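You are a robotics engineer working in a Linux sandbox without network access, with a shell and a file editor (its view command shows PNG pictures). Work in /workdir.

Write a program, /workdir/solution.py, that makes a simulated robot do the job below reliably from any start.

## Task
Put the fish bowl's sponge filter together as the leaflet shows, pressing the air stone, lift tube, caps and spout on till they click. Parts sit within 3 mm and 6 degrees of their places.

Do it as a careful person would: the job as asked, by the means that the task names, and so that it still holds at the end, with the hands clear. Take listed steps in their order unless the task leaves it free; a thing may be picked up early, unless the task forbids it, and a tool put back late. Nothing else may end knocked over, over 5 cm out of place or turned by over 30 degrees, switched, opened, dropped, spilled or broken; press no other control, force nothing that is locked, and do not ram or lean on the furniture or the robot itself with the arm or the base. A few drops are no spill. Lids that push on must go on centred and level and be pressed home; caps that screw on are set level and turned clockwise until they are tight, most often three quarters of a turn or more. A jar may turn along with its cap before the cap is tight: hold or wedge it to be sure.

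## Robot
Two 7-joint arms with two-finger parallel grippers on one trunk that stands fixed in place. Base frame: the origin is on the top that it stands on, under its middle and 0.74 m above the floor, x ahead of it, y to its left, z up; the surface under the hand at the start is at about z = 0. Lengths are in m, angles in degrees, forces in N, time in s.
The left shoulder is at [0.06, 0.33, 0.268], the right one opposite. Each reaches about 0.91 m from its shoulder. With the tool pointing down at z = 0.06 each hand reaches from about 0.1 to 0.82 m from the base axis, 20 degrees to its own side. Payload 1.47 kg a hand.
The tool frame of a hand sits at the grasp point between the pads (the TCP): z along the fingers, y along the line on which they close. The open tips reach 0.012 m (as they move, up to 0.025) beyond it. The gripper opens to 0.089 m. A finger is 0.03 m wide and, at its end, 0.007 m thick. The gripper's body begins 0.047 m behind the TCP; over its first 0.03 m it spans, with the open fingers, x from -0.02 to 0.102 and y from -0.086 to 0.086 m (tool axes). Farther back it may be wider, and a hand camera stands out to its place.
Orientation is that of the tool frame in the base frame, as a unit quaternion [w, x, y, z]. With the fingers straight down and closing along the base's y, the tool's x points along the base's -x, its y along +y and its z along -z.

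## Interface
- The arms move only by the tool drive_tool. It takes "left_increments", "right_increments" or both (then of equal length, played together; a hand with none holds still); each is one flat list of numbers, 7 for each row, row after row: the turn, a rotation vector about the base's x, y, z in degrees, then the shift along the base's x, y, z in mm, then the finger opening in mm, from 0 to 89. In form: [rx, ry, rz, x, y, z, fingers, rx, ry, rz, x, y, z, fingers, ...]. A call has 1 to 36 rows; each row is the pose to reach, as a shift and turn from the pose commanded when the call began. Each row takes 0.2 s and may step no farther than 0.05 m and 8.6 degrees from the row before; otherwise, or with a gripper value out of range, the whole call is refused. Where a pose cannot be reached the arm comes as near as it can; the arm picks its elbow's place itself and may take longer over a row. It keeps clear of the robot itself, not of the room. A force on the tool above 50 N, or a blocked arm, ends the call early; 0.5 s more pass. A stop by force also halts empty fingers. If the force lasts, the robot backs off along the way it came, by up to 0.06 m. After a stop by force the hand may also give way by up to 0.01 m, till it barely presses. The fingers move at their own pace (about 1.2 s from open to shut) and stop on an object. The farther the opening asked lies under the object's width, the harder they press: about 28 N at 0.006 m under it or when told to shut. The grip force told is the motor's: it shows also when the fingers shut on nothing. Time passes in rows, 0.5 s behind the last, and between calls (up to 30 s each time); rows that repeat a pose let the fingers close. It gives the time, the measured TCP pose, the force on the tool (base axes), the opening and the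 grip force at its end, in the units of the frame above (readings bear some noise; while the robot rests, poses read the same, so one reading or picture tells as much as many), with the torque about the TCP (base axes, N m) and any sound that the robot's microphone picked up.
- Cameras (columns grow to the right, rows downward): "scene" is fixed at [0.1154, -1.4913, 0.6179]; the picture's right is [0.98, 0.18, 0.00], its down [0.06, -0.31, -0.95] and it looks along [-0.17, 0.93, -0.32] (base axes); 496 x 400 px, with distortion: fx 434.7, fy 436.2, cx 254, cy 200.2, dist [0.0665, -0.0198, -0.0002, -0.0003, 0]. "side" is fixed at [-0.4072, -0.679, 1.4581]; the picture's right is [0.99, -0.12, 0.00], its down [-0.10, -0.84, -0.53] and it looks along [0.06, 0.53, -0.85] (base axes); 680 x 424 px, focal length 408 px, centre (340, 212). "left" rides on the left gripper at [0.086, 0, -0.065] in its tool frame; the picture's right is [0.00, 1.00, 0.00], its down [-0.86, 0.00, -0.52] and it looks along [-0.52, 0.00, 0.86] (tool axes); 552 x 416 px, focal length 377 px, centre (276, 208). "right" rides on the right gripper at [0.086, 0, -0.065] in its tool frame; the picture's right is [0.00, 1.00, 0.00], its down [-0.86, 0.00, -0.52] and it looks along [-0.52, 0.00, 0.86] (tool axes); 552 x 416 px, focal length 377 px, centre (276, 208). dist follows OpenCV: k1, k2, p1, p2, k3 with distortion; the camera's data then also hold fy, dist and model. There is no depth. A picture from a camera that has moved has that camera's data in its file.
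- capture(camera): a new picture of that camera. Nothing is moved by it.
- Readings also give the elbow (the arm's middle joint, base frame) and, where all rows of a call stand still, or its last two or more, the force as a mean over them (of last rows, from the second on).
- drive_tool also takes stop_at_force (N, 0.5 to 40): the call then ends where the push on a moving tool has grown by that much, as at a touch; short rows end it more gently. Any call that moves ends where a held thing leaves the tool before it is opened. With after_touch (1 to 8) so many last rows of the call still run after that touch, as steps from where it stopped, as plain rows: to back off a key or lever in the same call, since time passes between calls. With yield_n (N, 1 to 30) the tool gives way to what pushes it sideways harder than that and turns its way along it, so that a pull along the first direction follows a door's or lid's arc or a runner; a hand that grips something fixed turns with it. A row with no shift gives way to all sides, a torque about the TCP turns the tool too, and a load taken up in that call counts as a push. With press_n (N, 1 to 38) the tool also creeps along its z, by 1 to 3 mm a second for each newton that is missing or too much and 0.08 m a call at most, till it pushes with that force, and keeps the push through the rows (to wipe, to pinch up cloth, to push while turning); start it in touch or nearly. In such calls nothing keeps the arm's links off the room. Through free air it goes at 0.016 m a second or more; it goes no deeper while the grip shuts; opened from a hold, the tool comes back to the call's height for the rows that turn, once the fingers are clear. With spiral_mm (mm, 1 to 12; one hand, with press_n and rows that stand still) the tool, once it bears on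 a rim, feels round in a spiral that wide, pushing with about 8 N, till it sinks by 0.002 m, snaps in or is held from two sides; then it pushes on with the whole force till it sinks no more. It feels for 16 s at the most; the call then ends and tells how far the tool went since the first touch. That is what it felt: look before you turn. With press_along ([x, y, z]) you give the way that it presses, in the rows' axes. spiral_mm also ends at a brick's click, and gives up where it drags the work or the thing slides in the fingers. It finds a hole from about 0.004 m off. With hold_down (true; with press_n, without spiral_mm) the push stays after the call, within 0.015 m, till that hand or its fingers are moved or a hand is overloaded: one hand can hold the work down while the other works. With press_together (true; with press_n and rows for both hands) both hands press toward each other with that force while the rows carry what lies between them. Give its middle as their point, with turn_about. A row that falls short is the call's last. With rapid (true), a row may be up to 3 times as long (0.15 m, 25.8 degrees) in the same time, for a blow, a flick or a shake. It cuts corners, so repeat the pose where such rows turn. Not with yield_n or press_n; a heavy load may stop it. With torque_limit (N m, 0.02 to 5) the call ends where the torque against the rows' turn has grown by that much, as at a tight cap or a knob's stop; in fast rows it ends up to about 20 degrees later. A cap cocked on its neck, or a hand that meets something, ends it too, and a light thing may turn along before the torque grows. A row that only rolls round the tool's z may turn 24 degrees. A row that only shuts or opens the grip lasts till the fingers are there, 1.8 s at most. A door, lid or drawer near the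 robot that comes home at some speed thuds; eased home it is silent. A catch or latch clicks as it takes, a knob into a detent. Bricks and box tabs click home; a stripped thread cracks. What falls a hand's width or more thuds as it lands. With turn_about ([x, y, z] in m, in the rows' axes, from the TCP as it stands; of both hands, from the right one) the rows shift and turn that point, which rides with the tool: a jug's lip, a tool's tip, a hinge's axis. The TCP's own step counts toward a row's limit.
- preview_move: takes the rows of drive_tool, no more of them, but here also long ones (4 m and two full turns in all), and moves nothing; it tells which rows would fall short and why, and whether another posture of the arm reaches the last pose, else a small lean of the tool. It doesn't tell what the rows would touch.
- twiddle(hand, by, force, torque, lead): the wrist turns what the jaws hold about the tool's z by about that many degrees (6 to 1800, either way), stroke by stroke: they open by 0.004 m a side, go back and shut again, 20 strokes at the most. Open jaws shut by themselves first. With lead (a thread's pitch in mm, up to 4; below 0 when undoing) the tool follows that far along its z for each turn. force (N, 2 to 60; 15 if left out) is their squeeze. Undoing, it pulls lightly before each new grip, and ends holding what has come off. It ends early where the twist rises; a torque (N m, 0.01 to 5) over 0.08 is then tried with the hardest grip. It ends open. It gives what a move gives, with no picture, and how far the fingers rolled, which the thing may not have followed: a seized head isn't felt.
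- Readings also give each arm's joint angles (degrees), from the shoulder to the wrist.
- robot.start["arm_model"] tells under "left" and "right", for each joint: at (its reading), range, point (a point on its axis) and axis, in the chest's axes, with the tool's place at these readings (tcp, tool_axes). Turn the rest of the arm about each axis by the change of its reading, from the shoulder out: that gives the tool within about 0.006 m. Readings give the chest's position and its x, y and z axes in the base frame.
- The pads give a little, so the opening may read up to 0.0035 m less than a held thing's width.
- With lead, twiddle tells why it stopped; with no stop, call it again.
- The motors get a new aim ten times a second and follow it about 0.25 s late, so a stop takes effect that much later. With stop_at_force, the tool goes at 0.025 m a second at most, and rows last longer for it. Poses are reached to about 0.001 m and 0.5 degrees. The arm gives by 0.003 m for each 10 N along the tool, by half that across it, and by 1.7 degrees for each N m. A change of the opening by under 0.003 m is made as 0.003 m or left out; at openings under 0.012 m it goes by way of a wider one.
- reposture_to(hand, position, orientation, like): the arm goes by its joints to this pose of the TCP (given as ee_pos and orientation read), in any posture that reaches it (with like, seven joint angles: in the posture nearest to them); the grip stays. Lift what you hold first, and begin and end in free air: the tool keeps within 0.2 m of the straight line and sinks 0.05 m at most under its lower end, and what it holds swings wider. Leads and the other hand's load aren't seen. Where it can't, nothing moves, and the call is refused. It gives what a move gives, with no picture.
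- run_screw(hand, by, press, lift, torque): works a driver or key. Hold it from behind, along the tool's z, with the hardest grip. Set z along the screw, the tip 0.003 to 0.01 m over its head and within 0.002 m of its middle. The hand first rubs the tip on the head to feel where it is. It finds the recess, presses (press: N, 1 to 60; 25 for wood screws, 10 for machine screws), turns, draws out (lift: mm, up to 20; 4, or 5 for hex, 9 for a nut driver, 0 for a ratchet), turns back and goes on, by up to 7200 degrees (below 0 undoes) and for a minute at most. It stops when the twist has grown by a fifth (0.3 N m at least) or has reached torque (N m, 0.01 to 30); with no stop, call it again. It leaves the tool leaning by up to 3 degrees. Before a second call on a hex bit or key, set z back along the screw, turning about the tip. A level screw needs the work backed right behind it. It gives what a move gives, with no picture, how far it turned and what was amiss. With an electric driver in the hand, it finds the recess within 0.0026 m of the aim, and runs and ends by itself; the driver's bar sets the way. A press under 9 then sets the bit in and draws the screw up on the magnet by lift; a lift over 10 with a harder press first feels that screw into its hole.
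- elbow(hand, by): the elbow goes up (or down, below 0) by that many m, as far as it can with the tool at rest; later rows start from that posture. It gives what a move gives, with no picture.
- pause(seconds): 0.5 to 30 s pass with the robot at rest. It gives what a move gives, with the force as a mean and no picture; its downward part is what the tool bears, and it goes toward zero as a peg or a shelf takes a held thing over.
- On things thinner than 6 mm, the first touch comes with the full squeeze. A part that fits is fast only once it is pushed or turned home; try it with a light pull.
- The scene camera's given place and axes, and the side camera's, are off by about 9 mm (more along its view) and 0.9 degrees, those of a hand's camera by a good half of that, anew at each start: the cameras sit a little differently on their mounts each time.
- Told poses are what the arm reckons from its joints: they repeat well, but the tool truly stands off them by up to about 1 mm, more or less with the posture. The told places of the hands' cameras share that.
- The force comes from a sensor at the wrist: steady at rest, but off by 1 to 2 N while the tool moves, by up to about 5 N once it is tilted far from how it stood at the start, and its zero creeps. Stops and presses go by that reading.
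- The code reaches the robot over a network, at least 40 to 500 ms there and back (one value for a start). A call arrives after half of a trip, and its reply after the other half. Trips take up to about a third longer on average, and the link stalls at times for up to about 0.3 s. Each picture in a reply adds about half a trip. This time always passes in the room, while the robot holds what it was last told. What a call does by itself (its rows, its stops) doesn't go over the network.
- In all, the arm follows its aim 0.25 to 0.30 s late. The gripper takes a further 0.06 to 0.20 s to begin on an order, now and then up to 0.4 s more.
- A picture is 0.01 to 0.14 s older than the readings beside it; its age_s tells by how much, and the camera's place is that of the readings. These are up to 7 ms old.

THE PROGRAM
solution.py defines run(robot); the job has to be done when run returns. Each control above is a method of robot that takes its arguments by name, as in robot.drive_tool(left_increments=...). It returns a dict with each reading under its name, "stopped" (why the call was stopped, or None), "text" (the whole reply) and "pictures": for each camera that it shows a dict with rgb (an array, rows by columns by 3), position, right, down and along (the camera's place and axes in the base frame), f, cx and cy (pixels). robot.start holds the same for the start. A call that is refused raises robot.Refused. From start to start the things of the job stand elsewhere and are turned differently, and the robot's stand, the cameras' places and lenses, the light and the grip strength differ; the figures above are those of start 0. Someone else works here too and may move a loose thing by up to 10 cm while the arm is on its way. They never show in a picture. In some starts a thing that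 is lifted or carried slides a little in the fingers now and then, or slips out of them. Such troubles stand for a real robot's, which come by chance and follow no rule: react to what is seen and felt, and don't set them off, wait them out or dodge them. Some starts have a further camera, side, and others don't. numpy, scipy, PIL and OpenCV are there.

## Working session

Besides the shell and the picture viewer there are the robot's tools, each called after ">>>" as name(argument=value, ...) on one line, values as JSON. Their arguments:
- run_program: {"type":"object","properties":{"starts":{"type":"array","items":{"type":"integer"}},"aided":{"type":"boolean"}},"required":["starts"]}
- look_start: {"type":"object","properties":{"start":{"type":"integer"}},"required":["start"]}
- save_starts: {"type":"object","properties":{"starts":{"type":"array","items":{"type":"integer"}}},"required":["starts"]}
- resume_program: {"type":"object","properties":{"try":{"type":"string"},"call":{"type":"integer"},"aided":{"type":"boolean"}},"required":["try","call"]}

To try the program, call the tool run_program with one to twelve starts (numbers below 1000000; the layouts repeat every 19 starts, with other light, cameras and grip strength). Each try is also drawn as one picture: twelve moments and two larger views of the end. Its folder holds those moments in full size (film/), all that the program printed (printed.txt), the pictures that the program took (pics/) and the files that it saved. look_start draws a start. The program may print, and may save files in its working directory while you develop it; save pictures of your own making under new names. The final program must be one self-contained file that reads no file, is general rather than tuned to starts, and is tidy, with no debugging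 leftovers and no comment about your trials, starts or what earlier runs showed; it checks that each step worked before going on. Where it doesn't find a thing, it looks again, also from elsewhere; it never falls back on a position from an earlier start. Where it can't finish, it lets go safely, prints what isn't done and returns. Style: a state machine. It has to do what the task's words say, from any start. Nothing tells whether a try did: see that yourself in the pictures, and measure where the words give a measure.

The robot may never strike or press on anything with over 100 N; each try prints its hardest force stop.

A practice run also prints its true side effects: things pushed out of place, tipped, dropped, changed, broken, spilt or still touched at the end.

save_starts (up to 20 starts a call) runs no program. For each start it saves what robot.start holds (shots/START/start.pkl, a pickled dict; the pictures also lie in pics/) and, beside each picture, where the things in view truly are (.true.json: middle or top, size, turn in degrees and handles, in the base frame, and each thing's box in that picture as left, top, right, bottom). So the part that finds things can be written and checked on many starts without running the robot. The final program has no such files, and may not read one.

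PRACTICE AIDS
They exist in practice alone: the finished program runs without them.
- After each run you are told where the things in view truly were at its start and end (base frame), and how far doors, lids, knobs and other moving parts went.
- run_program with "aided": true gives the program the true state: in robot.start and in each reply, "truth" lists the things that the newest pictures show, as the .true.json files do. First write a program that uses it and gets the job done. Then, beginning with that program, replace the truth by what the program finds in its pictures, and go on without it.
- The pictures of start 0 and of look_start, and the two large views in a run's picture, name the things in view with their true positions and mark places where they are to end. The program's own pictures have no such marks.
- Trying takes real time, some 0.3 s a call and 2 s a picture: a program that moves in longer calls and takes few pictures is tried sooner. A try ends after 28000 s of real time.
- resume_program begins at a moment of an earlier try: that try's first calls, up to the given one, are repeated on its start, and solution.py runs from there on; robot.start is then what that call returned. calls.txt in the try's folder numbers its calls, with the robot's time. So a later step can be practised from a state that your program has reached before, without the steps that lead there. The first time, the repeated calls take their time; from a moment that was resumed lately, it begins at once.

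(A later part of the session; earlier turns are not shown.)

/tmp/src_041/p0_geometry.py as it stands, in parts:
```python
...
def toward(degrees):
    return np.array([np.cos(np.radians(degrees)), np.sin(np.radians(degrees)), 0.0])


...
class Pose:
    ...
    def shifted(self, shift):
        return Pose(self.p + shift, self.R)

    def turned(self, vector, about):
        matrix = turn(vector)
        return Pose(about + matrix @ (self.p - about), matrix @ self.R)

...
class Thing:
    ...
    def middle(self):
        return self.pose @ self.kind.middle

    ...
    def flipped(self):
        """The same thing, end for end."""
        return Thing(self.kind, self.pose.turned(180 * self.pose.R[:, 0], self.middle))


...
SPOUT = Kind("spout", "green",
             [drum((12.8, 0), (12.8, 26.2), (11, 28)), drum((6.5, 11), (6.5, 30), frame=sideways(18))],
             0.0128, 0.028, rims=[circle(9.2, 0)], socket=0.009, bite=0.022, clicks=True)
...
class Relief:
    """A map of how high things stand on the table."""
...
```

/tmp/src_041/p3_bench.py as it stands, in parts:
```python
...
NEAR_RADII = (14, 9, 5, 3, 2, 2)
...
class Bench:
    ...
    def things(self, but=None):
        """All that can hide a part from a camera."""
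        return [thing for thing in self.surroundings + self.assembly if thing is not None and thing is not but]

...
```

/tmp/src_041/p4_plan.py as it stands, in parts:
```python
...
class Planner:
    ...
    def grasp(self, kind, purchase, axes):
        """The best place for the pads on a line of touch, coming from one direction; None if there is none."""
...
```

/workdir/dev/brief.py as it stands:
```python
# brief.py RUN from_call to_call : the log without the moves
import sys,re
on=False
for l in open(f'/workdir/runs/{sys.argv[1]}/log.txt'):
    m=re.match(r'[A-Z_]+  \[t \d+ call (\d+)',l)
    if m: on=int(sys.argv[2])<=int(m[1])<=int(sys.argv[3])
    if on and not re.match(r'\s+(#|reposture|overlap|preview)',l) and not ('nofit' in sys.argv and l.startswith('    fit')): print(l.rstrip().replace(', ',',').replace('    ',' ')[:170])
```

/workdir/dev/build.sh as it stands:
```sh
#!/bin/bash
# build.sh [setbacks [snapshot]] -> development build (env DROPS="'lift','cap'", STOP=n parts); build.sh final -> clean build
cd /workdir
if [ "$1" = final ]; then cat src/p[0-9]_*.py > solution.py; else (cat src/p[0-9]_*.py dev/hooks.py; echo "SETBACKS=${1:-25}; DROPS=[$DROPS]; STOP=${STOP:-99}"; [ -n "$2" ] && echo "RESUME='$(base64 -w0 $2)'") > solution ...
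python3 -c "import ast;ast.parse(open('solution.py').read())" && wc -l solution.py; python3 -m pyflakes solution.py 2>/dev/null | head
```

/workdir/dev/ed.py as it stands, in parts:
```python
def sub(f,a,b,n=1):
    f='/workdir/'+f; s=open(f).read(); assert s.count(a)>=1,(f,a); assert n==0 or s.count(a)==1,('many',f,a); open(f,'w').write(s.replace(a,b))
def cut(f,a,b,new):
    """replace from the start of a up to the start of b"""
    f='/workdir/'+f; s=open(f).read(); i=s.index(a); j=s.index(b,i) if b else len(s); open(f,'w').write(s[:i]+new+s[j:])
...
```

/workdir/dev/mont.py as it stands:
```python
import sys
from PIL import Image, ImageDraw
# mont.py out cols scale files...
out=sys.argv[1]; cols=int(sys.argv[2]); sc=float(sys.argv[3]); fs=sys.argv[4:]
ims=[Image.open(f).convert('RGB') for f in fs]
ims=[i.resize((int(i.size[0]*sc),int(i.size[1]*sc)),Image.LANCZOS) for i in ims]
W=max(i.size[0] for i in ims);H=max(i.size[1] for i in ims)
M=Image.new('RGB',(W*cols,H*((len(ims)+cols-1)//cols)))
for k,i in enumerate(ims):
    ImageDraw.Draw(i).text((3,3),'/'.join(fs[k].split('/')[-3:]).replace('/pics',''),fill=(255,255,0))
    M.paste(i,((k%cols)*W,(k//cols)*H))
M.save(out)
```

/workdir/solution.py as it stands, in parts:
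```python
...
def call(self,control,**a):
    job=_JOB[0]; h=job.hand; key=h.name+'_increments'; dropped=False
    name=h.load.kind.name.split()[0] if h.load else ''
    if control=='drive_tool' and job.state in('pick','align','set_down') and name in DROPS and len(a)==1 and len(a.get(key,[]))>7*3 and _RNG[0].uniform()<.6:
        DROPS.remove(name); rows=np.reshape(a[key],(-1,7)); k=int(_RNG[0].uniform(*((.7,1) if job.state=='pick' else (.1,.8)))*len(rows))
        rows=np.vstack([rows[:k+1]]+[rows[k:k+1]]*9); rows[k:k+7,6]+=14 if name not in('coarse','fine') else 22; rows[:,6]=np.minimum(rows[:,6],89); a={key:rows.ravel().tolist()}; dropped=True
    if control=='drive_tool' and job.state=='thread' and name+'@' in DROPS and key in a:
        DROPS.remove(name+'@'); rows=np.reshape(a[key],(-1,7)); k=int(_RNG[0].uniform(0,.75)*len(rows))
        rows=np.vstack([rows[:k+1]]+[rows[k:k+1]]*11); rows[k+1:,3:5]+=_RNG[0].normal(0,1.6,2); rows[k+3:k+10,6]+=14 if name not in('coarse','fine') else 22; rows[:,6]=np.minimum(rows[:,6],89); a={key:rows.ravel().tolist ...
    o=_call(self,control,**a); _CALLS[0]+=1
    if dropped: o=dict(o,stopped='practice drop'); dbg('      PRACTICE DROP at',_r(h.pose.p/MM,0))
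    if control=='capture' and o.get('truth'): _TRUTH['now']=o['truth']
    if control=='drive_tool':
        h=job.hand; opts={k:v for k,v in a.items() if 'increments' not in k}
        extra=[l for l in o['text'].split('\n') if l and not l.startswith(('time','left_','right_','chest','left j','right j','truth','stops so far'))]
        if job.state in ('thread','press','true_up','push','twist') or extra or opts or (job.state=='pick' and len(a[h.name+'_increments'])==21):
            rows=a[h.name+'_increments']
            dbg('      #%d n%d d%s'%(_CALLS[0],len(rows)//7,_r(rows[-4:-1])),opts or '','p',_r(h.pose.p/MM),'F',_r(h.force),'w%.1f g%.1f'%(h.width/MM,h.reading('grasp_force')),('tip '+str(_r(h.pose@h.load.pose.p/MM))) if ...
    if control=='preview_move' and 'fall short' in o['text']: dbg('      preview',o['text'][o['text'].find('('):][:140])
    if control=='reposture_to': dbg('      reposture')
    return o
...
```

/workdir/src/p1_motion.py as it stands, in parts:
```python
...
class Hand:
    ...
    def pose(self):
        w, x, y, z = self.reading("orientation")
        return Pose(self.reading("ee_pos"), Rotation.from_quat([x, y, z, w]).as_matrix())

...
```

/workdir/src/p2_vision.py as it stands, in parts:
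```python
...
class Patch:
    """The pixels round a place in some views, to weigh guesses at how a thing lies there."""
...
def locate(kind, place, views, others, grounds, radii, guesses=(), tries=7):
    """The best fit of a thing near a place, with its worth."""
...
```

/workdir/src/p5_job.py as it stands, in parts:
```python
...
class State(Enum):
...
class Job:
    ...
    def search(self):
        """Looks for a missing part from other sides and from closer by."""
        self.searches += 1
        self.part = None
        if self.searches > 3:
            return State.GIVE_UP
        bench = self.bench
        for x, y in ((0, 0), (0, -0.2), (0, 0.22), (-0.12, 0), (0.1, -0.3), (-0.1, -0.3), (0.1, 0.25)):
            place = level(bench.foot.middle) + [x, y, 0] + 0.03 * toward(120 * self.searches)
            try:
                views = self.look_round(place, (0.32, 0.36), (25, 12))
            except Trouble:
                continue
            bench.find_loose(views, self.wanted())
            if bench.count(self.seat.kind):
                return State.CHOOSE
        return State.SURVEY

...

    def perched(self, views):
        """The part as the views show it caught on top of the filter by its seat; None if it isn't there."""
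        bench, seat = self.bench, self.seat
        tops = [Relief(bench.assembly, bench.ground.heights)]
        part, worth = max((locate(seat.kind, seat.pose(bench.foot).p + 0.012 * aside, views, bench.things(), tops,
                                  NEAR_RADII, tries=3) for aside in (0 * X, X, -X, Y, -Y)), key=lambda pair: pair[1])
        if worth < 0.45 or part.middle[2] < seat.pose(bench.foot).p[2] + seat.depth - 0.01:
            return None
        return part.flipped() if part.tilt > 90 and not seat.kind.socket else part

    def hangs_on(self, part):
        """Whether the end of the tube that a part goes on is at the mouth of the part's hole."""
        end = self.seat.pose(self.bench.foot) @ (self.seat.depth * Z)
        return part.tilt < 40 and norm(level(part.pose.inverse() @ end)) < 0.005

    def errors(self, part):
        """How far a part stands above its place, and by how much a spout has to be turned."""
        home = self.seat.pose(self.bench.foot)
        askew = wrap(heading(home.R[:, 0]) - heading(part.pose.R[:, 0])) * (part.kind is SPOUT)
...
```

>>> run_program(starts=[147,148,149,150,151,152,153,154], aided=true)

```text
start 147: the program ran to its end; ended at 1340 s after 778 calls; force stops 0; side effects: none; picture: runs/046_start147/film.png
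truly, at the start (base frame, m): strainer tube middle [0.415, 0.03, 0.055], turned -90.0 degrees; coarse filter sponge middle [0.44, 0.166, 0.025], turned -153.0 degrees; fine filter sponge middle [0.444, -0.293, 0.025], turned 149.0 degrees; strainer tube middle [0.355, 0.03, 0.055], turned -90.0 degrees; coarse filter sponge middle [0.332, 0.179, 0.025], turned -119.0 degrees; fine filter sponge middle [0.273, -0.276, 0.025], turned -144.0 degrees; lift tube middle [0.415, -0.18, 0.058], turned -90.0 degrees; filter spout middle [0.224, -0.073, 0.011], turned -102.0 degrees; strainer cap middle [0.269, 0.05, 0.016], turned 37.0 degrees; strainer cap middle [0.455, 0.069, 0.016], turned 103.0 degrees; candle cup middle [0.44, 0.245, 0.026], turned -90.0 degrees; filter leaflet middle [0.599, -0.14, 0.133], turned -90.0 degrees; candle cup middle [0.36, 0.245, 0.026], turned -90.0 degrees; filter foot middle [0.386, -0.075, 0.028], turned -90.0 degrees; candle cup middle [0.28, 0.245, 0.026], turned -90.0 degrees; drip dish middle [0.45, 0.32, 0.016], turned -90.0 degrees
truly, at the end (base frame, m): strainer tube middle [0.381, -0.108, 0.061], turned -15.0 degrees; coarse filter sponge middle [0.38, -0.04, 0.051], turned -48.0 degrees; fine filter sponge middle [0.381, -0.04, 0.082], turned 26.0 degrees; strainer tube middle [0.38, -0.04, 0.061], turned 81.0 degrees; coarse filter sponge middle [0.38, -0.107, 0.051], turned -131.0 degrees; fine filter sponge middle [0.381, -0.107, 0.082], turned 61.0 degrees; lift tube middle [0.38, -0.073, 0.082], turned 91.0 degrees; filter spout middle [0.372, -0.073, 0.137], turned -89.0 degrees; strainer cap middle [0.381, -0.108, 0.105], turned -67.0 degrees; crystal ball middle [0.28, 0.73, 0.028], turned -90.0 degrees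; crystal ball middle [0.44, 0.73, 0.028], turned -90.0 degrees
thread: the air stone does not go on
air stone fitted
thread: the lift tube does not go on
recover: the lift tube is no longer between the fingers
lift tube fitted
thread: the strainer tube does not go on
strainer tube fitted
strainer tube fitted
pick: the hand was stopped as it rose
recover: the coarse sponge is no longer between the fingers
coarse sponge fitted
coarse sponge fitted
pick: the fine sponge is no longer under the hand
thread: the fine sponge does not go on
recover: the fine sponge is no longer between the fingers
check: the fine sponge is not in its place
fine sponge fitted
pick: the hand was stopped as it rose
recover: the fine sponge is no longer between the fingers
fine sponge fitted
thread: the cap does not go on
recover: the cap is no longer between the fingers
cap fitted
cap fitted
thread: the spout does not go on
recover: the spout is no longer between the fingers
spout fitted
the filter is put together

start 148: the program ran to its end; ended at 1433 s after 777 calls; force stops 0; side effects: none; picture: runs/046_start148/film.png
truly, at the start (base frame, m): strainer tube middle [0.315, 0.03, 0.055], turned -90.0 degrees; coarse filter sponge middle [0.162, 0.152, 0.025], turned 174.0 degrees; fine filter sponge middle [0.354, -0.311, 0.025], turned 148.0 degrees; strainer tube middle [0.255, 0.03, 0.055], turned -90.0 degrees; coarse filter sponge middle [0.142, -0.159, 0.022], turned 2.0 degrees; fine filter sponge middle [0.222, -0.184, 0.025], turned 41.0 degrees; lift tube middle [0.315, -0.18, 0.058], turned -90.0 degrees; filter spout middle [0.127, -0.033, 0.015], turned -86.0 degrees; strainer cap middle [0.2, 0.072, 0.016], turned 82.0 degrees; strainer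 cap middle [0.175, 0.013, 0.016], turned -25.0 degrees; filter leaflet middle [0.495, -0.075, 0.133], turned -90.0 degrees; candle cup middle [0.34, 0.245, 0.026], turned -90.0 degrees; second window handle middle [0.679, 0.207, 0.537], turned to 0.0 degrees (shut 0.0, open 90.0); drip dish middle [0.35, 0.32, 0.016], turned -90.0 degrees; filter foot middle [0.286, -0.075, 0.028], turned -90.0 degrees; candle cup middle [0.26, 0.245, 0.026], turned -90.0 degrees
truly, at the end (base frame, m): strainer tube middle [0.281, -0.109, 0.061], turned 2.0 degrees; coarse filter sponge middle [0.281, -0.109, 0.051], turned 157.0 degrees; fine filter sponge middle [0.28, -0.109, 0.082], turned -106.0 degrees; strainer tube middle [0.282, -0.041, 0.061], turned 17.0 degrees; coarse filter sponge middle [0.282, -0.041, 0.051], turned 44.0 degrees; fine filter sponge middle [0.282, -0.041, 0.082], turned 46.0 degrees; lift tube middle [0.281, -0.074, 0.082], turned 89.0 degrees; filter spout middle [0.273, -0.074, 0.137], turned -90.0 degrees; strainer cap middle [0.281, -0.109, 0.105], turned 51.0 degrees; strainer cap middle [0.282, -0.041, 0.105], turned -27.0 degrees; crystal ball middle [0.18, 0.73, 0.028], turned -90.0 degrees; crystal ball middle [0.26, 0.73, 0.028], turned -90.0 degrees; crystal ball middle [0.34, 0.73, 0.028], turned -90.0 degrees; pink candle middle [0.17, 0.488, 0.059], turned -90.0 degrees; candle holder base middle [0.3, 0.525, 0.105], turned -90.0 degrees; dark green work board middle [0.26, 0.525, 0.005], turned -90.0 degrees
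truly, parts that move: second window handle turns from 0 (shut) to 90 (open) degrees: 0 at the start, 0 to 0 on the way, 0 at the end
thread: the air stone does not go on
recover: the air stone is no longer between the fingers
air stone fitted
thread: the lift tube does not go on
recover: the lift tube is no longer between the fingers
lift tube fitted
thread: the strainer tube does not go on
strainer tube fitted
strainer tube fitted
align: the left arm was stopped on its way
recover: the coarse sponge is no longer between the fingers
coarse sponge fitted
coarse sponge fitted
thread: the fine sponge does not go on
recover: the fine sponge is no longer between the fingers
check: the fine sponge is not in its place
fine sponge fitted
fine sponge fitted
thread: the cap does not go on
recover: the cap is no longer between the fingers
cap fitted
cap fitted
thread: the spout does not go on
recover: the spout is no longer between the fingers
check: the spout is not in its place
spout fitted
the filter is put together

start 149: the program ran to its end; ended at 1483 s after 822 calls; force stops 1, the hardest at 50 N; side effects: none; picture: runs/046_start149/film.png
truly, at the start (base frame, m): strainer tube middle [0.315, 0.18, 0.055], turned -90.0 degrees; coarse filter sponge middle [0.165, 0.069, 0.025], turned 96.0 degrees; fine filter sponge middle [0.336, -0.156, 0.025], turned -147.0 degrees; strainer tube middle [0.255, 0.18, 0.055], turned -90.0 degrees; coarse filter sponge middle [0.197, 0.253, 0.025], turned 148.0 degrees; fine filter sponge middle [0.187, -0.144, 0.025], turned -169.0 degrees; lift tube middle [0.315, -0.03, 0.058], turned -90.0 degrees; filter spout middle [0.221, -0.079, 0.023], turned 66.0 degrees; strainer cap middle [0.131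, 0.134, 0.007], turned 55.0 degrees; strainer cap middle [0.285, 0.341, 0.013], turned 75.0 degrees; filter leaflet middle [0.49, 0.015, 0.133], turned -91.0 degrees; filter foot middle [0.286, 0.075, 0.028], turned -90.0 degrees; beige work board middle [0.26, 0.075, 0.014], turned -90.0 degrees; drip dish middle [0.35, 0.47, 0.016], turned -90.0 degrees; candle cup middle [0.34, 0.395, 0.026], turned -90.0 degrees; candle holder leaflet middle [0.503, 0.675, 0.133], turned -90.0 degrees
truly, at the end (base frame, m): coarse filter sponge middle [0.281, 0.109, 0.051], turned 72.0 degrees; fine filter sponge middle [0.28, 0.041, 0.082], turned 115.0 degrees; strainer tube middle [0.281, 0.109, 0.061], turned 7.0 degrees; coarse filter sponge middle [0.28, 0.042, 0.051], turned 6.0 degrees; fine filter sponge middle [0.281, 0.109, 0.082], turned 164.0 degrees; lift tube middle [0.28, 0.075, 0.082], turned -72.0 degrees; filter spout middle [0.272, 0.075, 0.137], turned -91.0 degrees; strainer cap middle [0.281, 0.109, 0.105], turned -92.0 degrees; strainer cap middle [0.28, 0.041, 0.105], turned 89.0 degrees; pink candle middle [0.17, 0.638, 0.059], turned -90.0 degrees; crystal ball middle [0.18, 0.88, 0.028], turned -90.0 degrees; crystal ball middle [0.26, 0.88, 0.028], turned -90.0 degrees; green candle middle [0.17, 0.593, 0.059], turned -90.0 degrees; candle holder base middle [0.3, 0.675, 0.105], turned -90.0 degrees; cream candle middle [0.17, 0.548, 0.059], turned -90.0 degrees; dark green work board middle [0.26, 0.675, 0.005], turned -90.0 degrees
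thread: the air stone does not go on
recover: the air stone is no longer between the fingers
air stone fitted
thread: the lift tube does not go on
recover: the lift tube is no longer between the fingers
lift tube fitted
thread: the strainer tube does not go on
recover: the strainer tube is no longer between the fingers
check: the strainer tube is not in its place
strainer tube fitted
strainer tube fitted
pick: the hand was stopped as it rose
recover: the coarse sponge is no longer between the fingers
coarse sponge fitted
pick: the coarse sponge is no longer under the hand
coarse sponge fitted
thread: the fine sponge does not go on
recover: the fine sponge is no longer between the fingers
fine sponge fitted
fine sponge fitted
align: the right arm was stopped on its way
recover: the cap is no longer between the fingers
check: the cap is not in its place
thread: the cap does not go on
recover: the cap is no longer between the fingers
cap fitted
cap fitted
thread: the spout does not go on
recover: the spout is no longer between the fingers
spout fitted
the filter is put together

start 150: the program ran to its end; ended at 1408 s after 827 calls; force stops 0; side effects: none; picture: runs/046_start150/film.png
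truly, at the start (base frame, m): strainer tube middle [0.415, 0.23, 0.055], turned -90.0 degrees; coarse filter sponge middle [0.229, 0.282, 0.02], turned -28.0 degrees; fine filter sponge middle [0.416, -0.117, 0.025], turned 28.0 degrees; strainer tube middle [0.355, 0.23, 0.055], turned -90.0 degrees; coarse filter sponge middle [0.292, 0.159, 0.025], turned 32.0 degrees; fine filter sponge middle [0.275, 0.081, 0.025], turned 134.0 degrees; air stone middle [0.337, -0.027, 0.014], turned -119.0 degrees; lift tube middle [0.415, 0.02, 0.058], turned -90.0 degrees; filter spout middle [0.269, 0.003, 0.023], turned 28.0 degrees; strainer cap middle [0.31, 0.26, 0.016], turned -80.0 degrees; strainer cap middle [0.446, 0.289, 0.016], turned -178.0 degrees; filter foot middle [0.386, 0.125, 0.028], turned -90.0 degrees; beige work board middle [0.36, 0.125, 0.014], turned -90.0 degrees; filter leaflet middle [0.597, 0.137, 0.133], turned -93.0 degrees; candle cup middle [0.36, 0.445, 0.026], turned -90.0 degrees; candle cup middle [0.28, 0.445, 0.026], turned -90.0 degrees
truly, at the end (base frame, m): strainer tube middle [0.382, 0.091, 0.061], turned -167.0 degrees; coarse filter sponge middle [0.382, 0.092, 0.051], turned -57.0 degrees; fine filter sponge middle [0.382, 0.092, 0.082], turned -167.0 degrees; strainer tube middle [0.381, 0.159, 0.061], turned -151.0 degrees; coarse filter sponge middle [0.382, 0.159, 0.051], turned 17.0 degrees; fine filter sponge middle [0.382, 0.159, 0.082], turned 107.0 degrees; air stone middle [0.382, 0.125, 0.052], turned 137.0 degrees; lift tube middle [0.382, 0.125, 0.082], turned 70.0 degrees; filter spout middle [0.373, 0.125, 0.137], turned -89.0 degrees; strainer cap middle [0.381, 0.159, 0.105], turned 13.0 degrees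; strainer cap middle [0.382, 0.091, 0.105], turned -179.0 degrees; pink candle middle [0.27, 0.688, 0.059], turned -90.0 degrees; green candle middle [0.27, 0.643, 0.059], turned -90.0 degrees; cream candle middle [0.27, 0.598, 0.059], turned -90.0 degrees; crystal ball middle [0.28, 0.93, 0.028], turned -90.0 degrees; candle block middle [0.27, 0.643, 0.022], turned -90.0 degrees
thread: the air stone does not go on
recover: the air stone is no longer between the fingers
check: the air stone is not in its place
thread: the air stone does not go on
air stone fitted
thread: the lift tube does not go on
recover: the lift tube is no longer between the fingers
lift tube fitted
thread: the strainer tube does not go on
thread: the strainer tube does not go on
strainer tube fitted
strainer tube fitted
coarse sponge fitted
align: the right arm was stopped on its way
recover: the coarse sponge is no longer between the fingers
check: the coarse sponge is not in its place
coarse sponge fitted
thread: the fine sponge does not go on
recover: the fine sponge is no longer between the fingers
check: the fine sponge is not in its place
fine sponge fitted
fine sponge fitted
thread: the cap does not go on
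recover: the cap is no longer between the fingers
cap fitted
cap fitted
thread: the spout does not go on
recover: the spout is no longer between the fingers
spout fitted
the filter is put together

start 151: the program ran to its end; ended at 1396 s after 834 calls; force stops 0; side effects: none; picture: runs/046_start151/film.png
truly, at the start (base frame, m): strainer tube middle [0.415, 0.08, 0.055], turned -90.0 degrees; coarse filter sponge middle [0.271, 0.086, 0.025], turned -128.0 degrees; fine filter sponge middle [0.4, -0.187, 0.025], turned -15.0 degrees; strainer tube middle [0.355, 0.08, 0.055], turned -90.0 degrees; coarse filter sponge middle [0.354, 0.231, 0.025], turned -24.0 degrees; fine filter sponge middle [0.269, -0.213, 0.025], turned -116.0 degrees; air stone middle [0.306, -0.068, 0.014], turned -109.0 degrees; lift tube middle [0.415, -0.13, 0.058], turned -90.0 degrees; filter spout middle [0.281, -0.109, 0.023], turned 61.0 degrees; strainer cap middle [0.443, 0.248, 0.016], turned 87.0 degrees; strainer cap middle [0.459, 0.076, 0.016], turned -6.0 degrees; candle cup middle [0.36, 0.295, 0.026], turned -90.0 degrees; candle cup middle [0.28, 0.295, 0.026], turned -90.0 degrees; candle cup middle [0.44, 0.295, 0.026], turned -90.0 degrees; filter foot middle [0.386, -0.025, 0.028], turned -90.0 degrees; beige work board middle [0.36, -0.025, 0.014], turned -90.0 degrees
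truly, at the end (base frame, m): strainer tube middle [0.381, 0.008, 0.061], turned -175.0 degrees; coarse filter sponge middle [0.381, 0.008, 0.051], turned -170.0 degrees; fine filter sponge middle [0.381, 0.008, 0.082], turned 50.0 degrees; strainer tube middle [0.381, -0.059, 0.061], turned 97.0 degrees; coarse filter sponge middle [0.381, -0.059, 0.051], turned 124.0 degrees; fine filter sponge middle [0.381, -0.06, 0.082], turned 60.0 degrees; lift tube middle [0.381, -0.026, 0.082], turned 13.0 degrees; filter spout middle [0.373, -0.026, 0.137], turned -88.0 degrees; strainer cap middle [0.381, -0.059, 0.105], turned 73.0 degrees; strainer cap middle [0.381, 0.008, 0.105], turned -115.0 degrees; crystal ball middle [0.28, 0.78, 0.028], turned -90.0 degrees; crystal ball middle [0.36, 0.78, 0.028], turned -90.0 degrees; spool spacer middle [0.27, 0.6, 0.016], turned -90.0 degrees; pink candle middle [0.27, 0.538, 0.059], turned -90.0 degrees; green candle middle [0.27, 0.493, 0.059], turned -90.0 degrees
thread: the air stone does not go on
recover: the air stone is no longer between the fingers
check: the air stone is not in its place
air stone fitted
thread: the lift tube does not go on
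recover: the lift tube is no longer between the fingers
lift tube fitted
thread: the strainer tube does not go on
align: the right arm was stopped on its way
recover: the strainer tube is no longer between the fingers
check: the strainer tube is not in its place
strainer tube fitted
pick: the fingers met something on their way round the strainer tube
strainer tube fitted
pick: the hand was stopped as it rose
recover: the coarse sponge is no longer between the fingers
coarse sponge fitted
coarse sponge fitted
thread: the fine sponge does not go on
recover: the fine sponge is no longer between the fingers
check: the fine sponge is not in its place
fine sponge fitted
fine sponge fitted
thread: the cap does not go on
recover: the cap is no longer between the fingers
cap fitted
cap fitted
thread: the spout does not go on
spout fitted
the filter is put together

start 152: the program ran to its end; ended at 1890 s after 940 calls; force stops 0; side effects: none; picture: runs/046_start152/film.png
truly, at the start (base frame, m): strainer tube middle [0.365, 0.13, 0.055], turned -90.0 degrees; coarse filter sponge middle [0.265, 0.26, 0.025], turned -8.0 degrees; fine filter sponge middle [0.434, -0.253, 0.016], turned -29.0 degrees; strainer tube middle [0.305, 0.13, 0.055], turned -90.0 degrees; coarse filter sponge middle [0.19, 0.21, 0.022], turned -113.0 degrees; fine filter sponge middle [0.182, 0.002, 0.02], turned 103.0 degrees; air stone middle [0.258, -0.104, 0.014], turned 6.0 degrees; lift tube middle [0.365, -0.08, 0.058], turned -90.0 degrees; filter spout middle [0.169, -0.091, 0.011], turned -115.0 degrees; strainer cap middle [0.328, 0.297, 0.016], turned 123.0 degrees; strainer cap middle [0.248, -0.149, 0.016], turned -167.0 degrees; filter leaflet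 middle [0.549, 0.078, 0.133], turned -88.0 degrees; filter foot middle [0.336, 0.025, 0.028], turned -90.0 degrees; beige work board middle [0.31, 0.025, 0.014], turned -90.0 degrees; candle cup middle [0.39, 0.345, 0.026], turned -90.0 degrees; candle cup middle [0.31, 0.345, 0.026], turned -90.0 degrees
truly, at the end (base frame, m): strainer tube middle [0.331, -0.008, 0.061], turned 0.0 degrees; coarse filter sponge middle [0.331, -0.008, 0.051], turned 33.0 degrees; fine filter sponge middle [0.331, -0.008, 0.082], turned -44.0 degrees; strainer tube middle [0.331, 0.059, 0.061], turned 160.0 degrees; coarse filter sponge middle [0.331, 0.06, 0.051], turned -28.0 degrees; fine filter sponge middle [0.331, 0.06, 0.082], turned -73.0 degrees; lift tube middle [0.331, 0.026, 0.082], turned 6.0 degrees; filter spout middle [0.322, 0.025, 0.137], turned -90.0 degrees; strainer cap middle [0.331, -0.008, 0.105], turned 114.0 degrees; strainer cap middle [0.331, 0.059, 0.105], turned 73.0 degrees; crystal ball middle [0.23, 0.83, 0.028], turned -90.0 degrees; crystal ball middle [0.31, 0.83, 0.028], turned -90.0 degrees; pink candle middle [0.22, 0.588, 0.059], turned -90.0 degrees; crystal ball middle [0.39, 0.83, 0.028], turned -90.0 degrees; dark green work board middle [0.31, 0.625, 0.005], turned -90.0 degrees; candle block middle [0.22, 0.543, 0.022], turned -90.0 degrees
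thread: the air stone does not go on
recover: the air stone is no longer between the fingers
check: the air stone is not in its place
air stone fitted
thread: the lift tube does not go on
recover: the lift tube is no longer between the fingers
lift tube fitted
thread: the strainer tube does not go on
recover: the strainer tube is no longer between the fingers
check: the strainer tube is not in its place
clear_away: the fingers can't get at the strainer tube
clear_away: the fingers can't get at the strainer tube
strainer tube fitted
strainer tube fitted
align: the right arm was stopped on its way
recover: the coarse sponge is no longer between the fingers
coarse sponge fitted
coarse sponge fitted
thread: the fine sponge does not go on
recover: the fine sponge is no longer between the fingers
check: the fine sponge is not in its place
fine sponge fitted
fine sponge fitted
thread: the cap does not go on
recover: the cap is no longer between the fingers
cap fitted
cap fitted
thread: the spout does not go on
recover: the spout is no longer between the fingers
check: the spout is not in its place
spout fitted
the filter is put together

start 153: the program ran to its end; ended at 1494 s after 748 calls; force stops 0; side effects: none; picture: runs/046_start153/film.png
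truly, at the start (base frame, m): strainer tube middle [0.415, 0.08, 0.055], turned -90.0 degrees; coarse filter sponge middle [0.342, 0.195, 0.025], turned 54.0 degrees; fine filter sponge middle [0.447, -0.189, 0.025], turned -9.0 degrees; strainer tube middle [0.355, 0.08, 0.055], turned -90.0 degrees; coarse filter sponge middle [0.264, 0.207, 0.025], turned -128.0 degrees; fine filter sponge middle [0.239, -0.265, 0.021], turned 76.0 degrees; air stone middle [0.234, 0.035, 0.005], turned 62.0 degrees; lift tube middle [0.415, -0.13, 0.058], turned -90.0 degrees; filter spout middle [0.278, 0.1, 0.023], turned 58.0 degrees; strainer cap middle [0.267, -0.049, 0.016], turned -71.0 degrees; strainer cap middle [0.311, 0.047, 0.016], turned 78.0 degrees; filter leaflet middle [0.598, 0.008, 0.133], turned -89.0 degrees; filter foot middle [0.386, -0.025, 0.028], turned -90.0 degrees; beige work board middle [0.36, -0.025, 0.014], turned -90.0 degrees; candle cup middle [0.36, 0.295, 0.026], turned -90.0 degrees; candle cup middle [0.44, 0.295, 0.026], turned -90.0 degrees
truly, at the end (base frame, m): strainer tube middle [0.381, -0.059, 0.061], turned -13.0 degrees; coarse filter sponge middle [0.381, 0.009, 0.051], turned 76.0 degrees; fine filter sponge middle [0.381, 0.009, 0.082], turned -14.0 degrees; strainer tube middle [0.381, 0.009, 0.061], turned 170.0 degrees; coarse filter sponge middle [0.381, -0.059, 0.051], turned -61.0 degrees; fine filter sponge middle [0.381, -0.059, 0.082], turned -54.0 degrees; lift tube middle [0.381, -0.025, 0.082], turned 90.0 degrees; filter spout middle [0.373, -0.025, 0.137], turned -89.0 degrees; strainer cap middle [0.381, -0.059, 0.105], turned -179.0 degrees; strainer cap middle [0.381, 0.009, 0.105], turned 149.0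 degrees; crystal ball middle [0.28, 0.78, 0.028], turned -90.0 degrees; crystal ball middle [0.36, 0.78, 0.028], turned -90.0 degrees; pink candle middle [0.27, 0.538, 0.059], turned -90.0 degrees; green candle middle [0.27, 0.493, 0.059], turned -90.0 degrees; crystal ball middle [0.44, 0.78, 0.028], turned -90.0 degrees
thread: the air stone does not go on
recover: the air stone is no longer between the fingers
air stone fitted
thread: the lift tube does not go on
recover: the lift tube is no longer between the fingers
lift tube fitted
thread: the strainer tube does not go on
recover: the strainer tube is no longer between the fingers
strainer tube fitted
strainer tube fitted
align: the left arm was stopped on its way
recover: the coarse sponge is no longer between the fingers
coarse sponge fitted
coarse sponge fitted
thread: the fine sponge does not go on
recover: the fine sponge is no longer between the fingers
check: the fine sponge is not in its place
fine sponge fitted
fine sponge fitted
thread: the cap does not go on
recover: the cap is no longer between the fingers
cap fitted
cap fitted
thread: the spout does not go on
recover: the spout is no longer between the fingers
spout fitted
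the filter is put together

start 154: the program ran to its end; ended at 1641 s after 871 calls; force stops 0; side effects: none; picture: runs/046_start154/film.png
truly, at the start (base frame, m): strainer tube middle [0.315, 0.18, 0.055], turned -90.0 degrees; coarse filter sponge middle [0.17, 0.263, 0.025], turned 6.0 degrees; fine filter sponge middle [0.268, -0.197, 0.021], turned -113.0 degrees; strainer tube middle [0.255, 0.18, 0.055], turned -90.0 degrees; coarse filter sponge middle [0.13, 0.157, 0.02], turned 81.0 degrees; fine filter sponge middle [0.261, -0.043, 0.025], turned -23.0 degrees; air stone middle [0.189, -0.143, 0.014], turned 56.0 degrees; lift tube middle [0.315, -0.03, 0.058], turned -90.0 degrees; filter spout middle [0.188, 0.069, 0.023], turned 68.0 degrees; strainer cap middle [0.131, -0.027, 0.007], turned 120.0 degrees; strainer cap middle [0.362, 0.246, 0.016], turned -106.0 degrees; filter leaflet middle [0.495, 0.071, 0.133], turned -90.0 degrees; filter foot middle [0.286, 0.075, 0.028], turned -90.0 degrees; beige work board middle [0.26, 0.075, 0.014], turned -90.0 degrees; candle cup middle [0.34, 0.395, 0.026], turned -90.0 degrees; candle cup middle [0.26, 0.395, 0.026], turned -90.0 degrees
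truly, at the end (base frame, m): strainer tube middle [0.28, 0.042, 0.061], turned -170.0 degrees; coarse filter sponge middle [0.28, 0.041, 0.051], turned -46.0 degrees; fine filter sponge middle [0.28, 0.041, 0.082], turned 77.0 degrees; strainer tube middle [0.28, 0.109, 0.061], turned -99.0 degrees; coarse filter sponge middle [0.281, 0.109, 0.051], turned -151.0 degrees; fine filter sponge middle [0.28, 0.109, 0.082], turned -119.0 degrees; lift tube middle [0.28, 0.075, 0.082], turned 117.0 degrees; filter spout middle [0.281, 0.069, 0.142], turned -112.0 degrees; strainer cap middle [0.28, 0.042, 0.105], turned 30.0 degrees; pink candle middle [0.17, 0.638, 0.059], turned -90.0 degrees; crystal ball middle [0.18, 0.88, 0.028], turned -90.0 degrees; crystal ball middle [0.26, 0.88, 0.028], turned -90.0 degrees; green candle middle [0.17, 0.593, 0.059], turned -90.0 degrees; candle holder base middle [0.3, 0.675, 0.105], turned -90.0 degrees; dark green work board middle [0.26, 0.675, 0.005], turned -90.0 degrees; cream candle middle [0.17, 0.548, 0.059], turned -90.0 degrees
thread: the air stone does not go on
recover: the air stone is no longer between the fingers
air stone fitted
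thread: the lift tube does not go on
recover: the lift tube is no longer between the fingers
lift tube fitted
thread: the strainer tube does not go on
recover: the strainer tube is no longer between the fingers
check: the strainer tube is not in its place
strainer tube fitted
strainer tube fitted
pick: the hand was stopped as it rose
recover: the coarse sponge is no longer between the fingers
coarse sponge fitted
coarse sponge fitted
thread: the fine sponge does not go on
recover: the fine sponge is no longer between the fingers
check: the fine sponge is not in its place
fine sponge fitted
fine sponge fitted
thread: the cap does not go on
recover: the cap is no longer between the fingers
cap fitted
cap fitted
thread: the spout does not go on
align: the spout is no longer between the fingers
check: the spout is not in its place
inspect: the spout is not where it was seen
not done: spout
```

```bash
cd /workdir; n=$(grep -n "PRACTICE DROP" runs/046_start154/log.txt | tail -2 | head -1 | cut -d: -f1); sed -n "$n,\$p" runs/046_start154/log.txt | grep -v "preview\|overlap\|^      #" | awk '!/fit spout/ || $(NF-8)>0.55' | cut -c1-150 | head -70; echo ---149; grep -n -i "force on the tool\|blocked\|above 50" runs/046_start149/log.txt | cut -c1-260 | head -5
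```

```text
      PRACTICE DROP at [280.0, 71.0, 177.0]
      PRACTICE DROP at [281.0, 71.0, 178.0]
  TROUBLE the spout does not go on
RECOVER  [t 1263 call 669 pic 118 right] spout
    fit foot 11 v [118] sup 0.90 d [-0.8, -0.7, -1.0] r [-0.0, 0.0, -0.0]
ALIGN  [t 1263 call 670 pic 119 right] spout
    fit spout 1 v [119] sup 0.59 d [1.6, -0.0, -1.7] r [0.1, -9.3, 3.1]
  TROUBLE the spout is no longer between the fingers
    truth [([281.0, 69.0, 142.0], 42, -112.0)]
RECOVER  [t 1266 call 673 pic 120 right] spout
CHECK  [t 1269 call 674 pic 120 right] spout
    fit foot 11 v [120] sup 0.82 d [1.0, 1.2, 0.0] r [0.0, -0.0, -0.1]
    fit foot 11 v [121, 122] sup 0.89 d [-0.7, -0.6, 0.2] r [0.0, 0.0, 0.1]
    locate spout [282.3, 73.0, 141.6] tilt 97 worth 0.38
    locate spout [289.9, 72.3, 142.1] tilt 23 worth 0.45
    locate spout [271.1, 73.5, 142.4] tilt 177 worth 0.38
    locate spout [277.7, 82.8, 145.0] tilt 169 worth 0.22
    locate spout [279.7, 67.9, 142.2] tilt 107 worth 0.36
  TROUBLE the spout is not in its place
    truth [([281.0, 69.0, 142.0], 42, -112.0)]
RECOVER  [t 1277 call 681 pic 123 right] spout
SURVEY  [t 1277 call 681 pic 123 right] spout
SORT_OUT  [t 1290 call 690 pic 126 right] spout
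    fit foot 11 v [123, 124, 125] sup 0.80 d [1.0, 1.1, 0.0] r [0.0, -0.0, 0.2]
    loose []
CHOOSE  [t 1290 call 690 pic 126 right] spout
SEARCH  [t 1290 call 690 pic 126 right] spout
      reposture
      reposture
SURVEY  [t 1412 call 746 pic 138 left] spout
      reposture
SORT_OUT  [t 1433 call 760 pic 141 right] spout
    fit foot 11 v [138, 139, 140] sup 0.83 d [0.1, -0.1, 0.0] r [0.0, -0.0, 0.0]
    loose []
CHOOSE  [t 1433 call 760 pic 141 right] spout
SEARCH  [t 1433 call 760 pic 141 right] spout
      reposture
CHOOSE  [t 1495 call 787 pic 147 right] spout
INSPECT  [t 1495 call 787 pic 147 right] spout
    locate spout [357.5, -46.7, 22.3] tilt 4 worth 0.00
  TROUBLE the spout is not where it was seen
    truth [([281.0, 69.0, 142.0], 42, -112.0)]
RECOVER  [t 1504 call 793 pic 149 right] spout
SURVEY  [t 1504 call 793 pic 149 right] spout
      reposture
SORT_OUT  [t 1519 call 805 pic 152 right] spout
    fit foot 11 v [149, 150, 151] sup 0.83 d [0.3, 0.3, -0.1] r [0.0, -0.0, 0.0]
    loose []
CHOOSE  [t 1519 call 805 pic 152 right] spout
SEARCH  [t 1519 call 805 pic 152 right] spout
      reposture
      reposture
SURVEY  [t 1615 call 858 pic 166 left] spout
SORT_OUT  [t 1632 call 869 pic 169 right] spout
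    fit foot 11 v [166, 167, 168] sup 0.82 d [-0.1, -0.4, 0.0] r [0.0, -0.0, -0.0]
    loose []
CHOOSE  [t 1632 call 869 pic 169 right] spout
SEARCH  [t 1632 call 869 pic 169 right] spout
GIVE_UP  [t 1632 call 869 pic 169 right] spout
END t 1641 calls 871 pics 169 setbacks 18 cpu 104
---149
823:      #668 n2 d[-0.2, -0.6, -1.5]  p [280.1, 105.9, 135.8] F [0.6, 0.0, 3.3] w0.0 g22.7  snap heard: snap stopped in row 1 (right hand): the force on the tool passed its limit at 50 N (the readings are from after the stop); the commanded pose i
```

```bash
cd /workdir && sed -n 808,826p runs/046_start149/log.txt | cut -c1-130; python3 dev/mont.py /tmp/m.png 4 0.8 runs/046_start154/ov/{119,120,121,122}.jpg
```

```text
    truth [([284.0, 108.0, 109.0], 26, -92.0), ([285.0, 341.0, 13.0], 35, 72.0)]
PUSH  [t 1198 call 653 pic 126 right] cap
      #655 n7 d[33.0, 12.7, -36.1]  p [281.4, 108.9, 157.1] F [0.0, 0.1, 0.2] w0.0 g23.0   
      #656 n17 d[-0.1, -0.1, -25.8] {'stop_at_force': 3.0} p [281.0, 109.0, 144.5] F [-0.2, 0.1, 0.9] w0.0 g22.4   stopped in row 
      #657 n2 d[-0.0, 0.0, -1.5]  p [281.1, 109.0, 144.3] F [-0.3, 0.1, 2.5] w0.0 g22.2   
      #658 n2 d[-0.4, -0.5, -1.5]  p [280.6, 108.7, 144.0] F [-0.5, 0.4, 5.7] w0.0 g22.3   
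      #659 n2 d[-0.1, -0.3, -1.5]  p [280.6, 108.3, 142.9] F [-0.9, 0.3, 5.9] w0.0 g22.1   
      #660 n2 d[-0.2, -0.2, -1.5]  p [280.2, 108.6, 142.5] F [-1.1, 0.2, 7.4] w0.0 g22.1   
      #661 n2 d[-0.0, -0.3, -1.5]  p [280.2, 108.7, 142.1] F [-1.0, 0.4, 8.9] w0.0 g22.0   
      #662 n2 d[-0.0, -0.3, -1.5]  p [280.9, 109.3, 142.1] F [-1.6, 0.0, 10.8] w0.0 g22.2   
      #663 n2 d[-0.5, -0.7, -1.5]  p [280.2, 109.0, 141.8] F [-1.6, -0.1, 13.6] w0.0 g22.2   
      #664 n2 d[-0.1, -0.6, -1.5]  p [280.5, 109.4, 141.8] F [-1.8, -0.1, 15.2] w0.0 g22.3   
      #665 n2 d[-0.3, -0.8, -1.5]  p [280.4, 109.2, 141.6] F [-2.2, 0.0, 17.9] w0.0 g22.5   
      #666 n2 d[-0.3, -0.7, -1.5]  p [279.8, 108.5, 141.5] F [-2.2, 0.4, 19.2] w0.0 g21.8   
      #667 n2 d[0.0, -0.2, -1.5]  p [280.1, 109.1, 141.4] F [-2.3, -0.2, 21.1] w0.0 g22.1   
      #668 n2 d[-0.2, -0.6, -1.5]  p [280.1, 105.9, 135.8] F [0.6, 0.0, 3.3] w0.0 g22.7  snap heard: snap stopped in row 1 (right 
      #669 n2 d[0.3, 0.5, 1.2]  p [279.0, 106.6, 136.0] F [0.4, 0.0, 2.1] w0.0 g22.0   
      #670 n8 d[0.0, 0.7, 45.0]  p [279.8, 107.4, 180.4] F [-0.3, -0.2, 0.3] w0.0 g22.9   
      #671 n3 d[0.0, 0.0, 0.0]  p [279.9, 107.4, 180.1] F [-0.1, -0.1, 0.4] w50.0 g0.1   
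```

View /tmp/m.png

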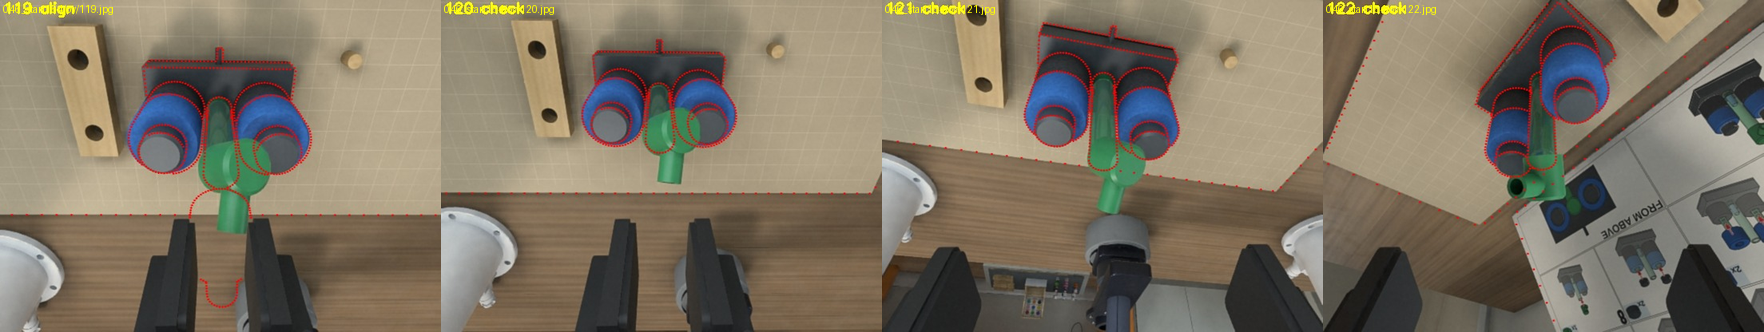

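```bash
cd /workdir && cat > /tmp/e.py <<'E'
exec(open('/workdir/dev/ed.py').read())
cut(J,'''    def perched(self, views):''','''    def hangs_on(self, part):''','''    def perched(self, views):
        """The part as the views show it caught on top of the filter by its seat; None if it isn't there."""
        bench, kind, others = self.bench, self.seat.kind, self.bench.things()
        entry = self.seat.pose(bench.foot).shifted(self.seat.depth * Z)
        tops = [Relief(bench.assembly, bench.ground.heights)]
        hooked = [Thing(kind, entry.turned(spin * Z, entry.p).turned(degrees * toward(yaw), entry.p - 0.003 * Z))
                  for spin in (range(0, 360, 30) if kind is SPOUT else [0])
                  for degrees in (20, 45) for yaw in range(0, 360, 45)]
        hooked.sort(key=Patch(kind, entry @ kind.middle, views, others).overlap, reverse=True)
        found = [locate(kind, entry.p, views, others, tops, NEAR_RADII, hooked[:6])]
        found += [locate(kind, entry.p + 0.012 * way, views, others, tops, NEAR_RADII, tries=3)
                  for way in (X, -X, Y, -Y)]
        part, worth = max(found, key=lambda pair: pair[1])
        if worth < 0.35 or part.middle[2] < entry.p[2] - 0.01:
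            return None
        return part.flipped() if part.tilt > 90 and not kind.socket else part

''')
sub(J,'''        """Looks for a missing part from other sides and from closer by."""
        self.searches += 1
        self.part = None
        if self.searches > 3:
            return State.GIVE_UP
''','''        """Looks for a missing part from other sides and from closer by; for one that got lost, also on its seat."""
        self.searches += 1
        self.part = None
        if self.searches > 4:
            return State.GIVE_UP
        if self.searches == 2 and self.course and self.course.grasp.held.kind is self.seat.kind:
            self.pushes = 0
            return State.CHECK
''')
E
python3 /tmp/e.py; sed -n 309,347p src/p4_plan.py; dev/build.sh 38 runs/046_start154/states/0674_check.pk
```

```text
    def shoves(self):
        """The ways that the part can be pushed along the ground, each with the room that it has at the end."""
        skin = self.part.pose @ kind_skin(self.part.kind)
        floor = skin[:, 2].min()
        room = (np.minimum(room_map(self.relief.heights > floor + 0.004), 0.04)
                + np.minimum(room_map(self.relief.heights > 0.05), 0.12))
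        least = min(0.0, self.relief.gap(skin)) - 0.002
        for way in map(toward, range(0, 360, 15)):
            for length in np.arange(0.005, 0.081, 0.005):
                if self.relief.gap(skin + length * way) < least:
                    break
                if length > 0.018:
                    yield room[Relief.cells(self.part.middle + length * way)] + 0.3 * length, length * way

    def nudge(self):
        """A stroke of the shut fingers that pushes the part to where it has more room: hand, start and shift."""
        part, best = self.part, (18.0, None, None, None)
        skin, shoves = part.pose @ kind_skin(part.kind), sorted(self.shoves(), key=lambda shove: -shove[0])
        leans = [np.zeros(3)] + [degrees * toward(bearing) for degrees in (20, 35) for bearing in range(0, 360, 45)]
        for (room, shift), leaning, quarter in itertools.product(shoves, leans, range(4)):
            cost = (shoves[0][0] - room) / 0.01 + lean_cost(norm(leaning)) + 0.5 * (quarter % 2 == 0)
            if cost > best[0]:
                continue
            way, axes = unit(shift), tool_axes(heading(shift) + 90 * quarter, leaning)
            tips = finger_skin(0) @ axes.T
            tips = tips[tips[:, 2] < tips[:, 2].min() + np.ptp(skin[:, 2]) / 2]
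            place = level(part.middle - tips.mean(0)) + (skin[:, 2].min() + 0.002 - tips[:, 2].min()) * Z
            start = Pose(place + ((skin @ way).min() - 0.004 - ((tips + place) @ way).max()) * way, axes)
            rise = max(self.shortfall(start.shifted(share * shift), 0) for share in (0, 0.3, 0.6, 1))
            if rise > 0.4 * np.ptp(skin[:, 2]):
                continue
            start = start.shifted(rise * Z)
            cost += 3 * self.crowding(start, 0) + rise / 0.002 + self.reluctance(start)
            for hand in self.hands:
                spent = cost + max(self.effort(hand, start), self.effort(hand, start.shifted(shift)))
                if spent < best[0]:
                    best = (spent, hand, start, shift)
        return best[1:]

2717 solution.py
```

>>> resume_program(try="046_start154", call=674, aided=true)

```text
start 154: the program ran to its end; ended at 1419 s after 87 calls; force stops 0; side effects: none; picture: runs/047_start154/film.png
truly, at the start (base frame, m): strainer tube middle [0.315, 0.18, 0.055], turned -90.0 degrees; coarse filter sponge middle [0.17, 0.263, 0.025], turned 6.0 degrees; fine filter sponge middle [0.268, -0.197, 0.021], turned -113.0 degrees; strainer tube middle [0.255, 0.18, 0.055], turned -90.0 degrees; coarse filter sponge middle [0.13, 0.157, 0.02], turned 81.0 degrees; fine filter sponge middle [0.261, -0.043, 0.025], turned -23.0 degrees; air stone middle [0.189, -0.143, 0.014], turned 56.0 degrees; lift tube middle [0.315, -0.03, 0.058], turned -90.0 degrees; filter spout middle [0.188, 0.069, 0.023], turned 68.0 degrees; strainer cap middle [0.131, -0.027, 0.007], turned 120.0 degrees; strainer cap middle [0.362, 0.246, 0.016], turned -106.0 degrees; filter leaflet middle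 [0.495, 0.071, 0.133], turned -90.0 degrees; filter foot middle [0.286, 0.075, 0.028], turned -90.0 degrees; beige work board middle [0.26, 0.075, 0.014], turned -90.0 degrees; candle cup middle [0.34, 0.395, 0.026], turned -90.0 degrees; candle cup middle [0.26, 0.395, 0.026], turned -90.0 degrees
truly, at the end (base frame, m): strainer tube middle [0.28, 0.042, 0.061], turned -170.0 degrees; coarse filter sponge middle [0.28, 0.042, 0.051], turned -46.0 degrees; fine filter sponge middle [0.28, 0.041, 0.082], turned 77.0 degrees; strainer tube middle [0.28, 0.109, 0.061], turned -99.0 degrees; coarse filter sponge middle [0.281, 0.109, 0.051], turned -151.0 degrees; fine filter sponge middle [0.28, 0.109, 0.082], turned -119.0 degrees; lift tube middle [0.28, 0.075, 0.082], turned 117.0 degrees; filter spout middle [0.271, 0.075, 0.137], turned -90.0 degrees; strainer cap middle [0.28, 0.042, 0.105], turned 30.0 degrees; strainer cap middle [0.28, 0.109, 0.105], turned -103.0 degrees; pink candle middle [0.17, 0.638, 0.059], turned -90.0 degrees; crystal ball middle [0.18, 0.88, 0.028], turned -90.0 degrees; crystal ball middle [0.26, 0.88, 0.028], turned -90.0 degrees; green candle middle [0.17, 0.593, 0.059], turned -90.0 degrees; candle holder base middle [0.3, 0.675, 0.105], turned -90.0 degrees; dark green work board middle [0.26, 0.675, 0.005], turned -90.0 degrees
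spout fitted
the filter is put together
```

```bash
cd /workdir; python3 dev/brief.py 047_start154 0 9999 nofit | head -30; DROPS="'coarse@','coarse@','fine@','fine@','cap@','cap@','cap@','spout@','spout@','spout@'" dev/build.sh 38 && sed -i 's/_RNG\[0\].normal(0,1.6,2)/_RNG[0].normal(0,2.6,2)/' solution.py
```

```text
CHECK  [t 1269 call 674 pic 120 right] spout
 locate spout [287.5,68.4,137.3] tilt 42 worth 0.64
 locate spout [287.0,71.9,141.1] tilt 19 worth 0.34
 locate spout [271.9,75.4,144.9] tilt 85 worth 0.37
 locate spout [278.0,83.6,145.8] tilt 163 worth 0.21
 locate spout [281.7,64.4,139.1] tilt 102 worth 0.34
 truth [([281.0,69.0,142.0],42,-112.0)]
PLAN  [t 1277 call 681 pic 123 right] spout
 plan right rest[0.32,0.24]0 cost 1.4 g0.2 w26+14 lean 26/20 yaw -18/-60 fall 0 held [1.0,-0.0,18.6] cpu 15.1
PICK  [t 1277 call 681 pic 123 right] spout
SET_DOWN  [t 1310 call 691 pic 124 right] spout
 truth [([314.0,245.0,83.0],0,-150.0)]
INSPECT  [t 1328 call 700 pic 125 right] spout
 locate spout [318.0,238.6,23.2] tilt 0 worth 0.90
 hollow None
 hollow -0.01
 truth [([314.0,246.0,23.0],0,-150.0)]
PLAN  [t 1336 call 706 pic 127 right] spout
 plan right SEAT cost 0.2 g0.0 w26+14 lean 0/0 yaw -61/-0 fall 0 held [-0.0,-0.0,16.8] cpu 0.1
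PICK  [t 1336 call 706 pic 127 right] spout
ALIGN  [t 1358 call 719 pic 128 right] spout
 target [279.4,75.6,122.1] held mid [279.4,74.8,175.7]
 truth [([271.0,75.0,176.0],0,-90.0)]
THREAD  [t 1362 call 722 pic 129 right] spout
TRUE_UP  [t 1368 call 724 pic 129 right] spout
PRESS  [t 1368 call 725 pic 130 right] spout
CHECK  [t 1395 call 746 pic 130 right] spout
 truth [([271.0,75.0,137.0],0,-90.0)]
CHOOSE  [t 1403 call 753 pic 133 right] spout
REVIEW  [t 1403 call 753 pic 133 right] spout
2716 solution.py
```

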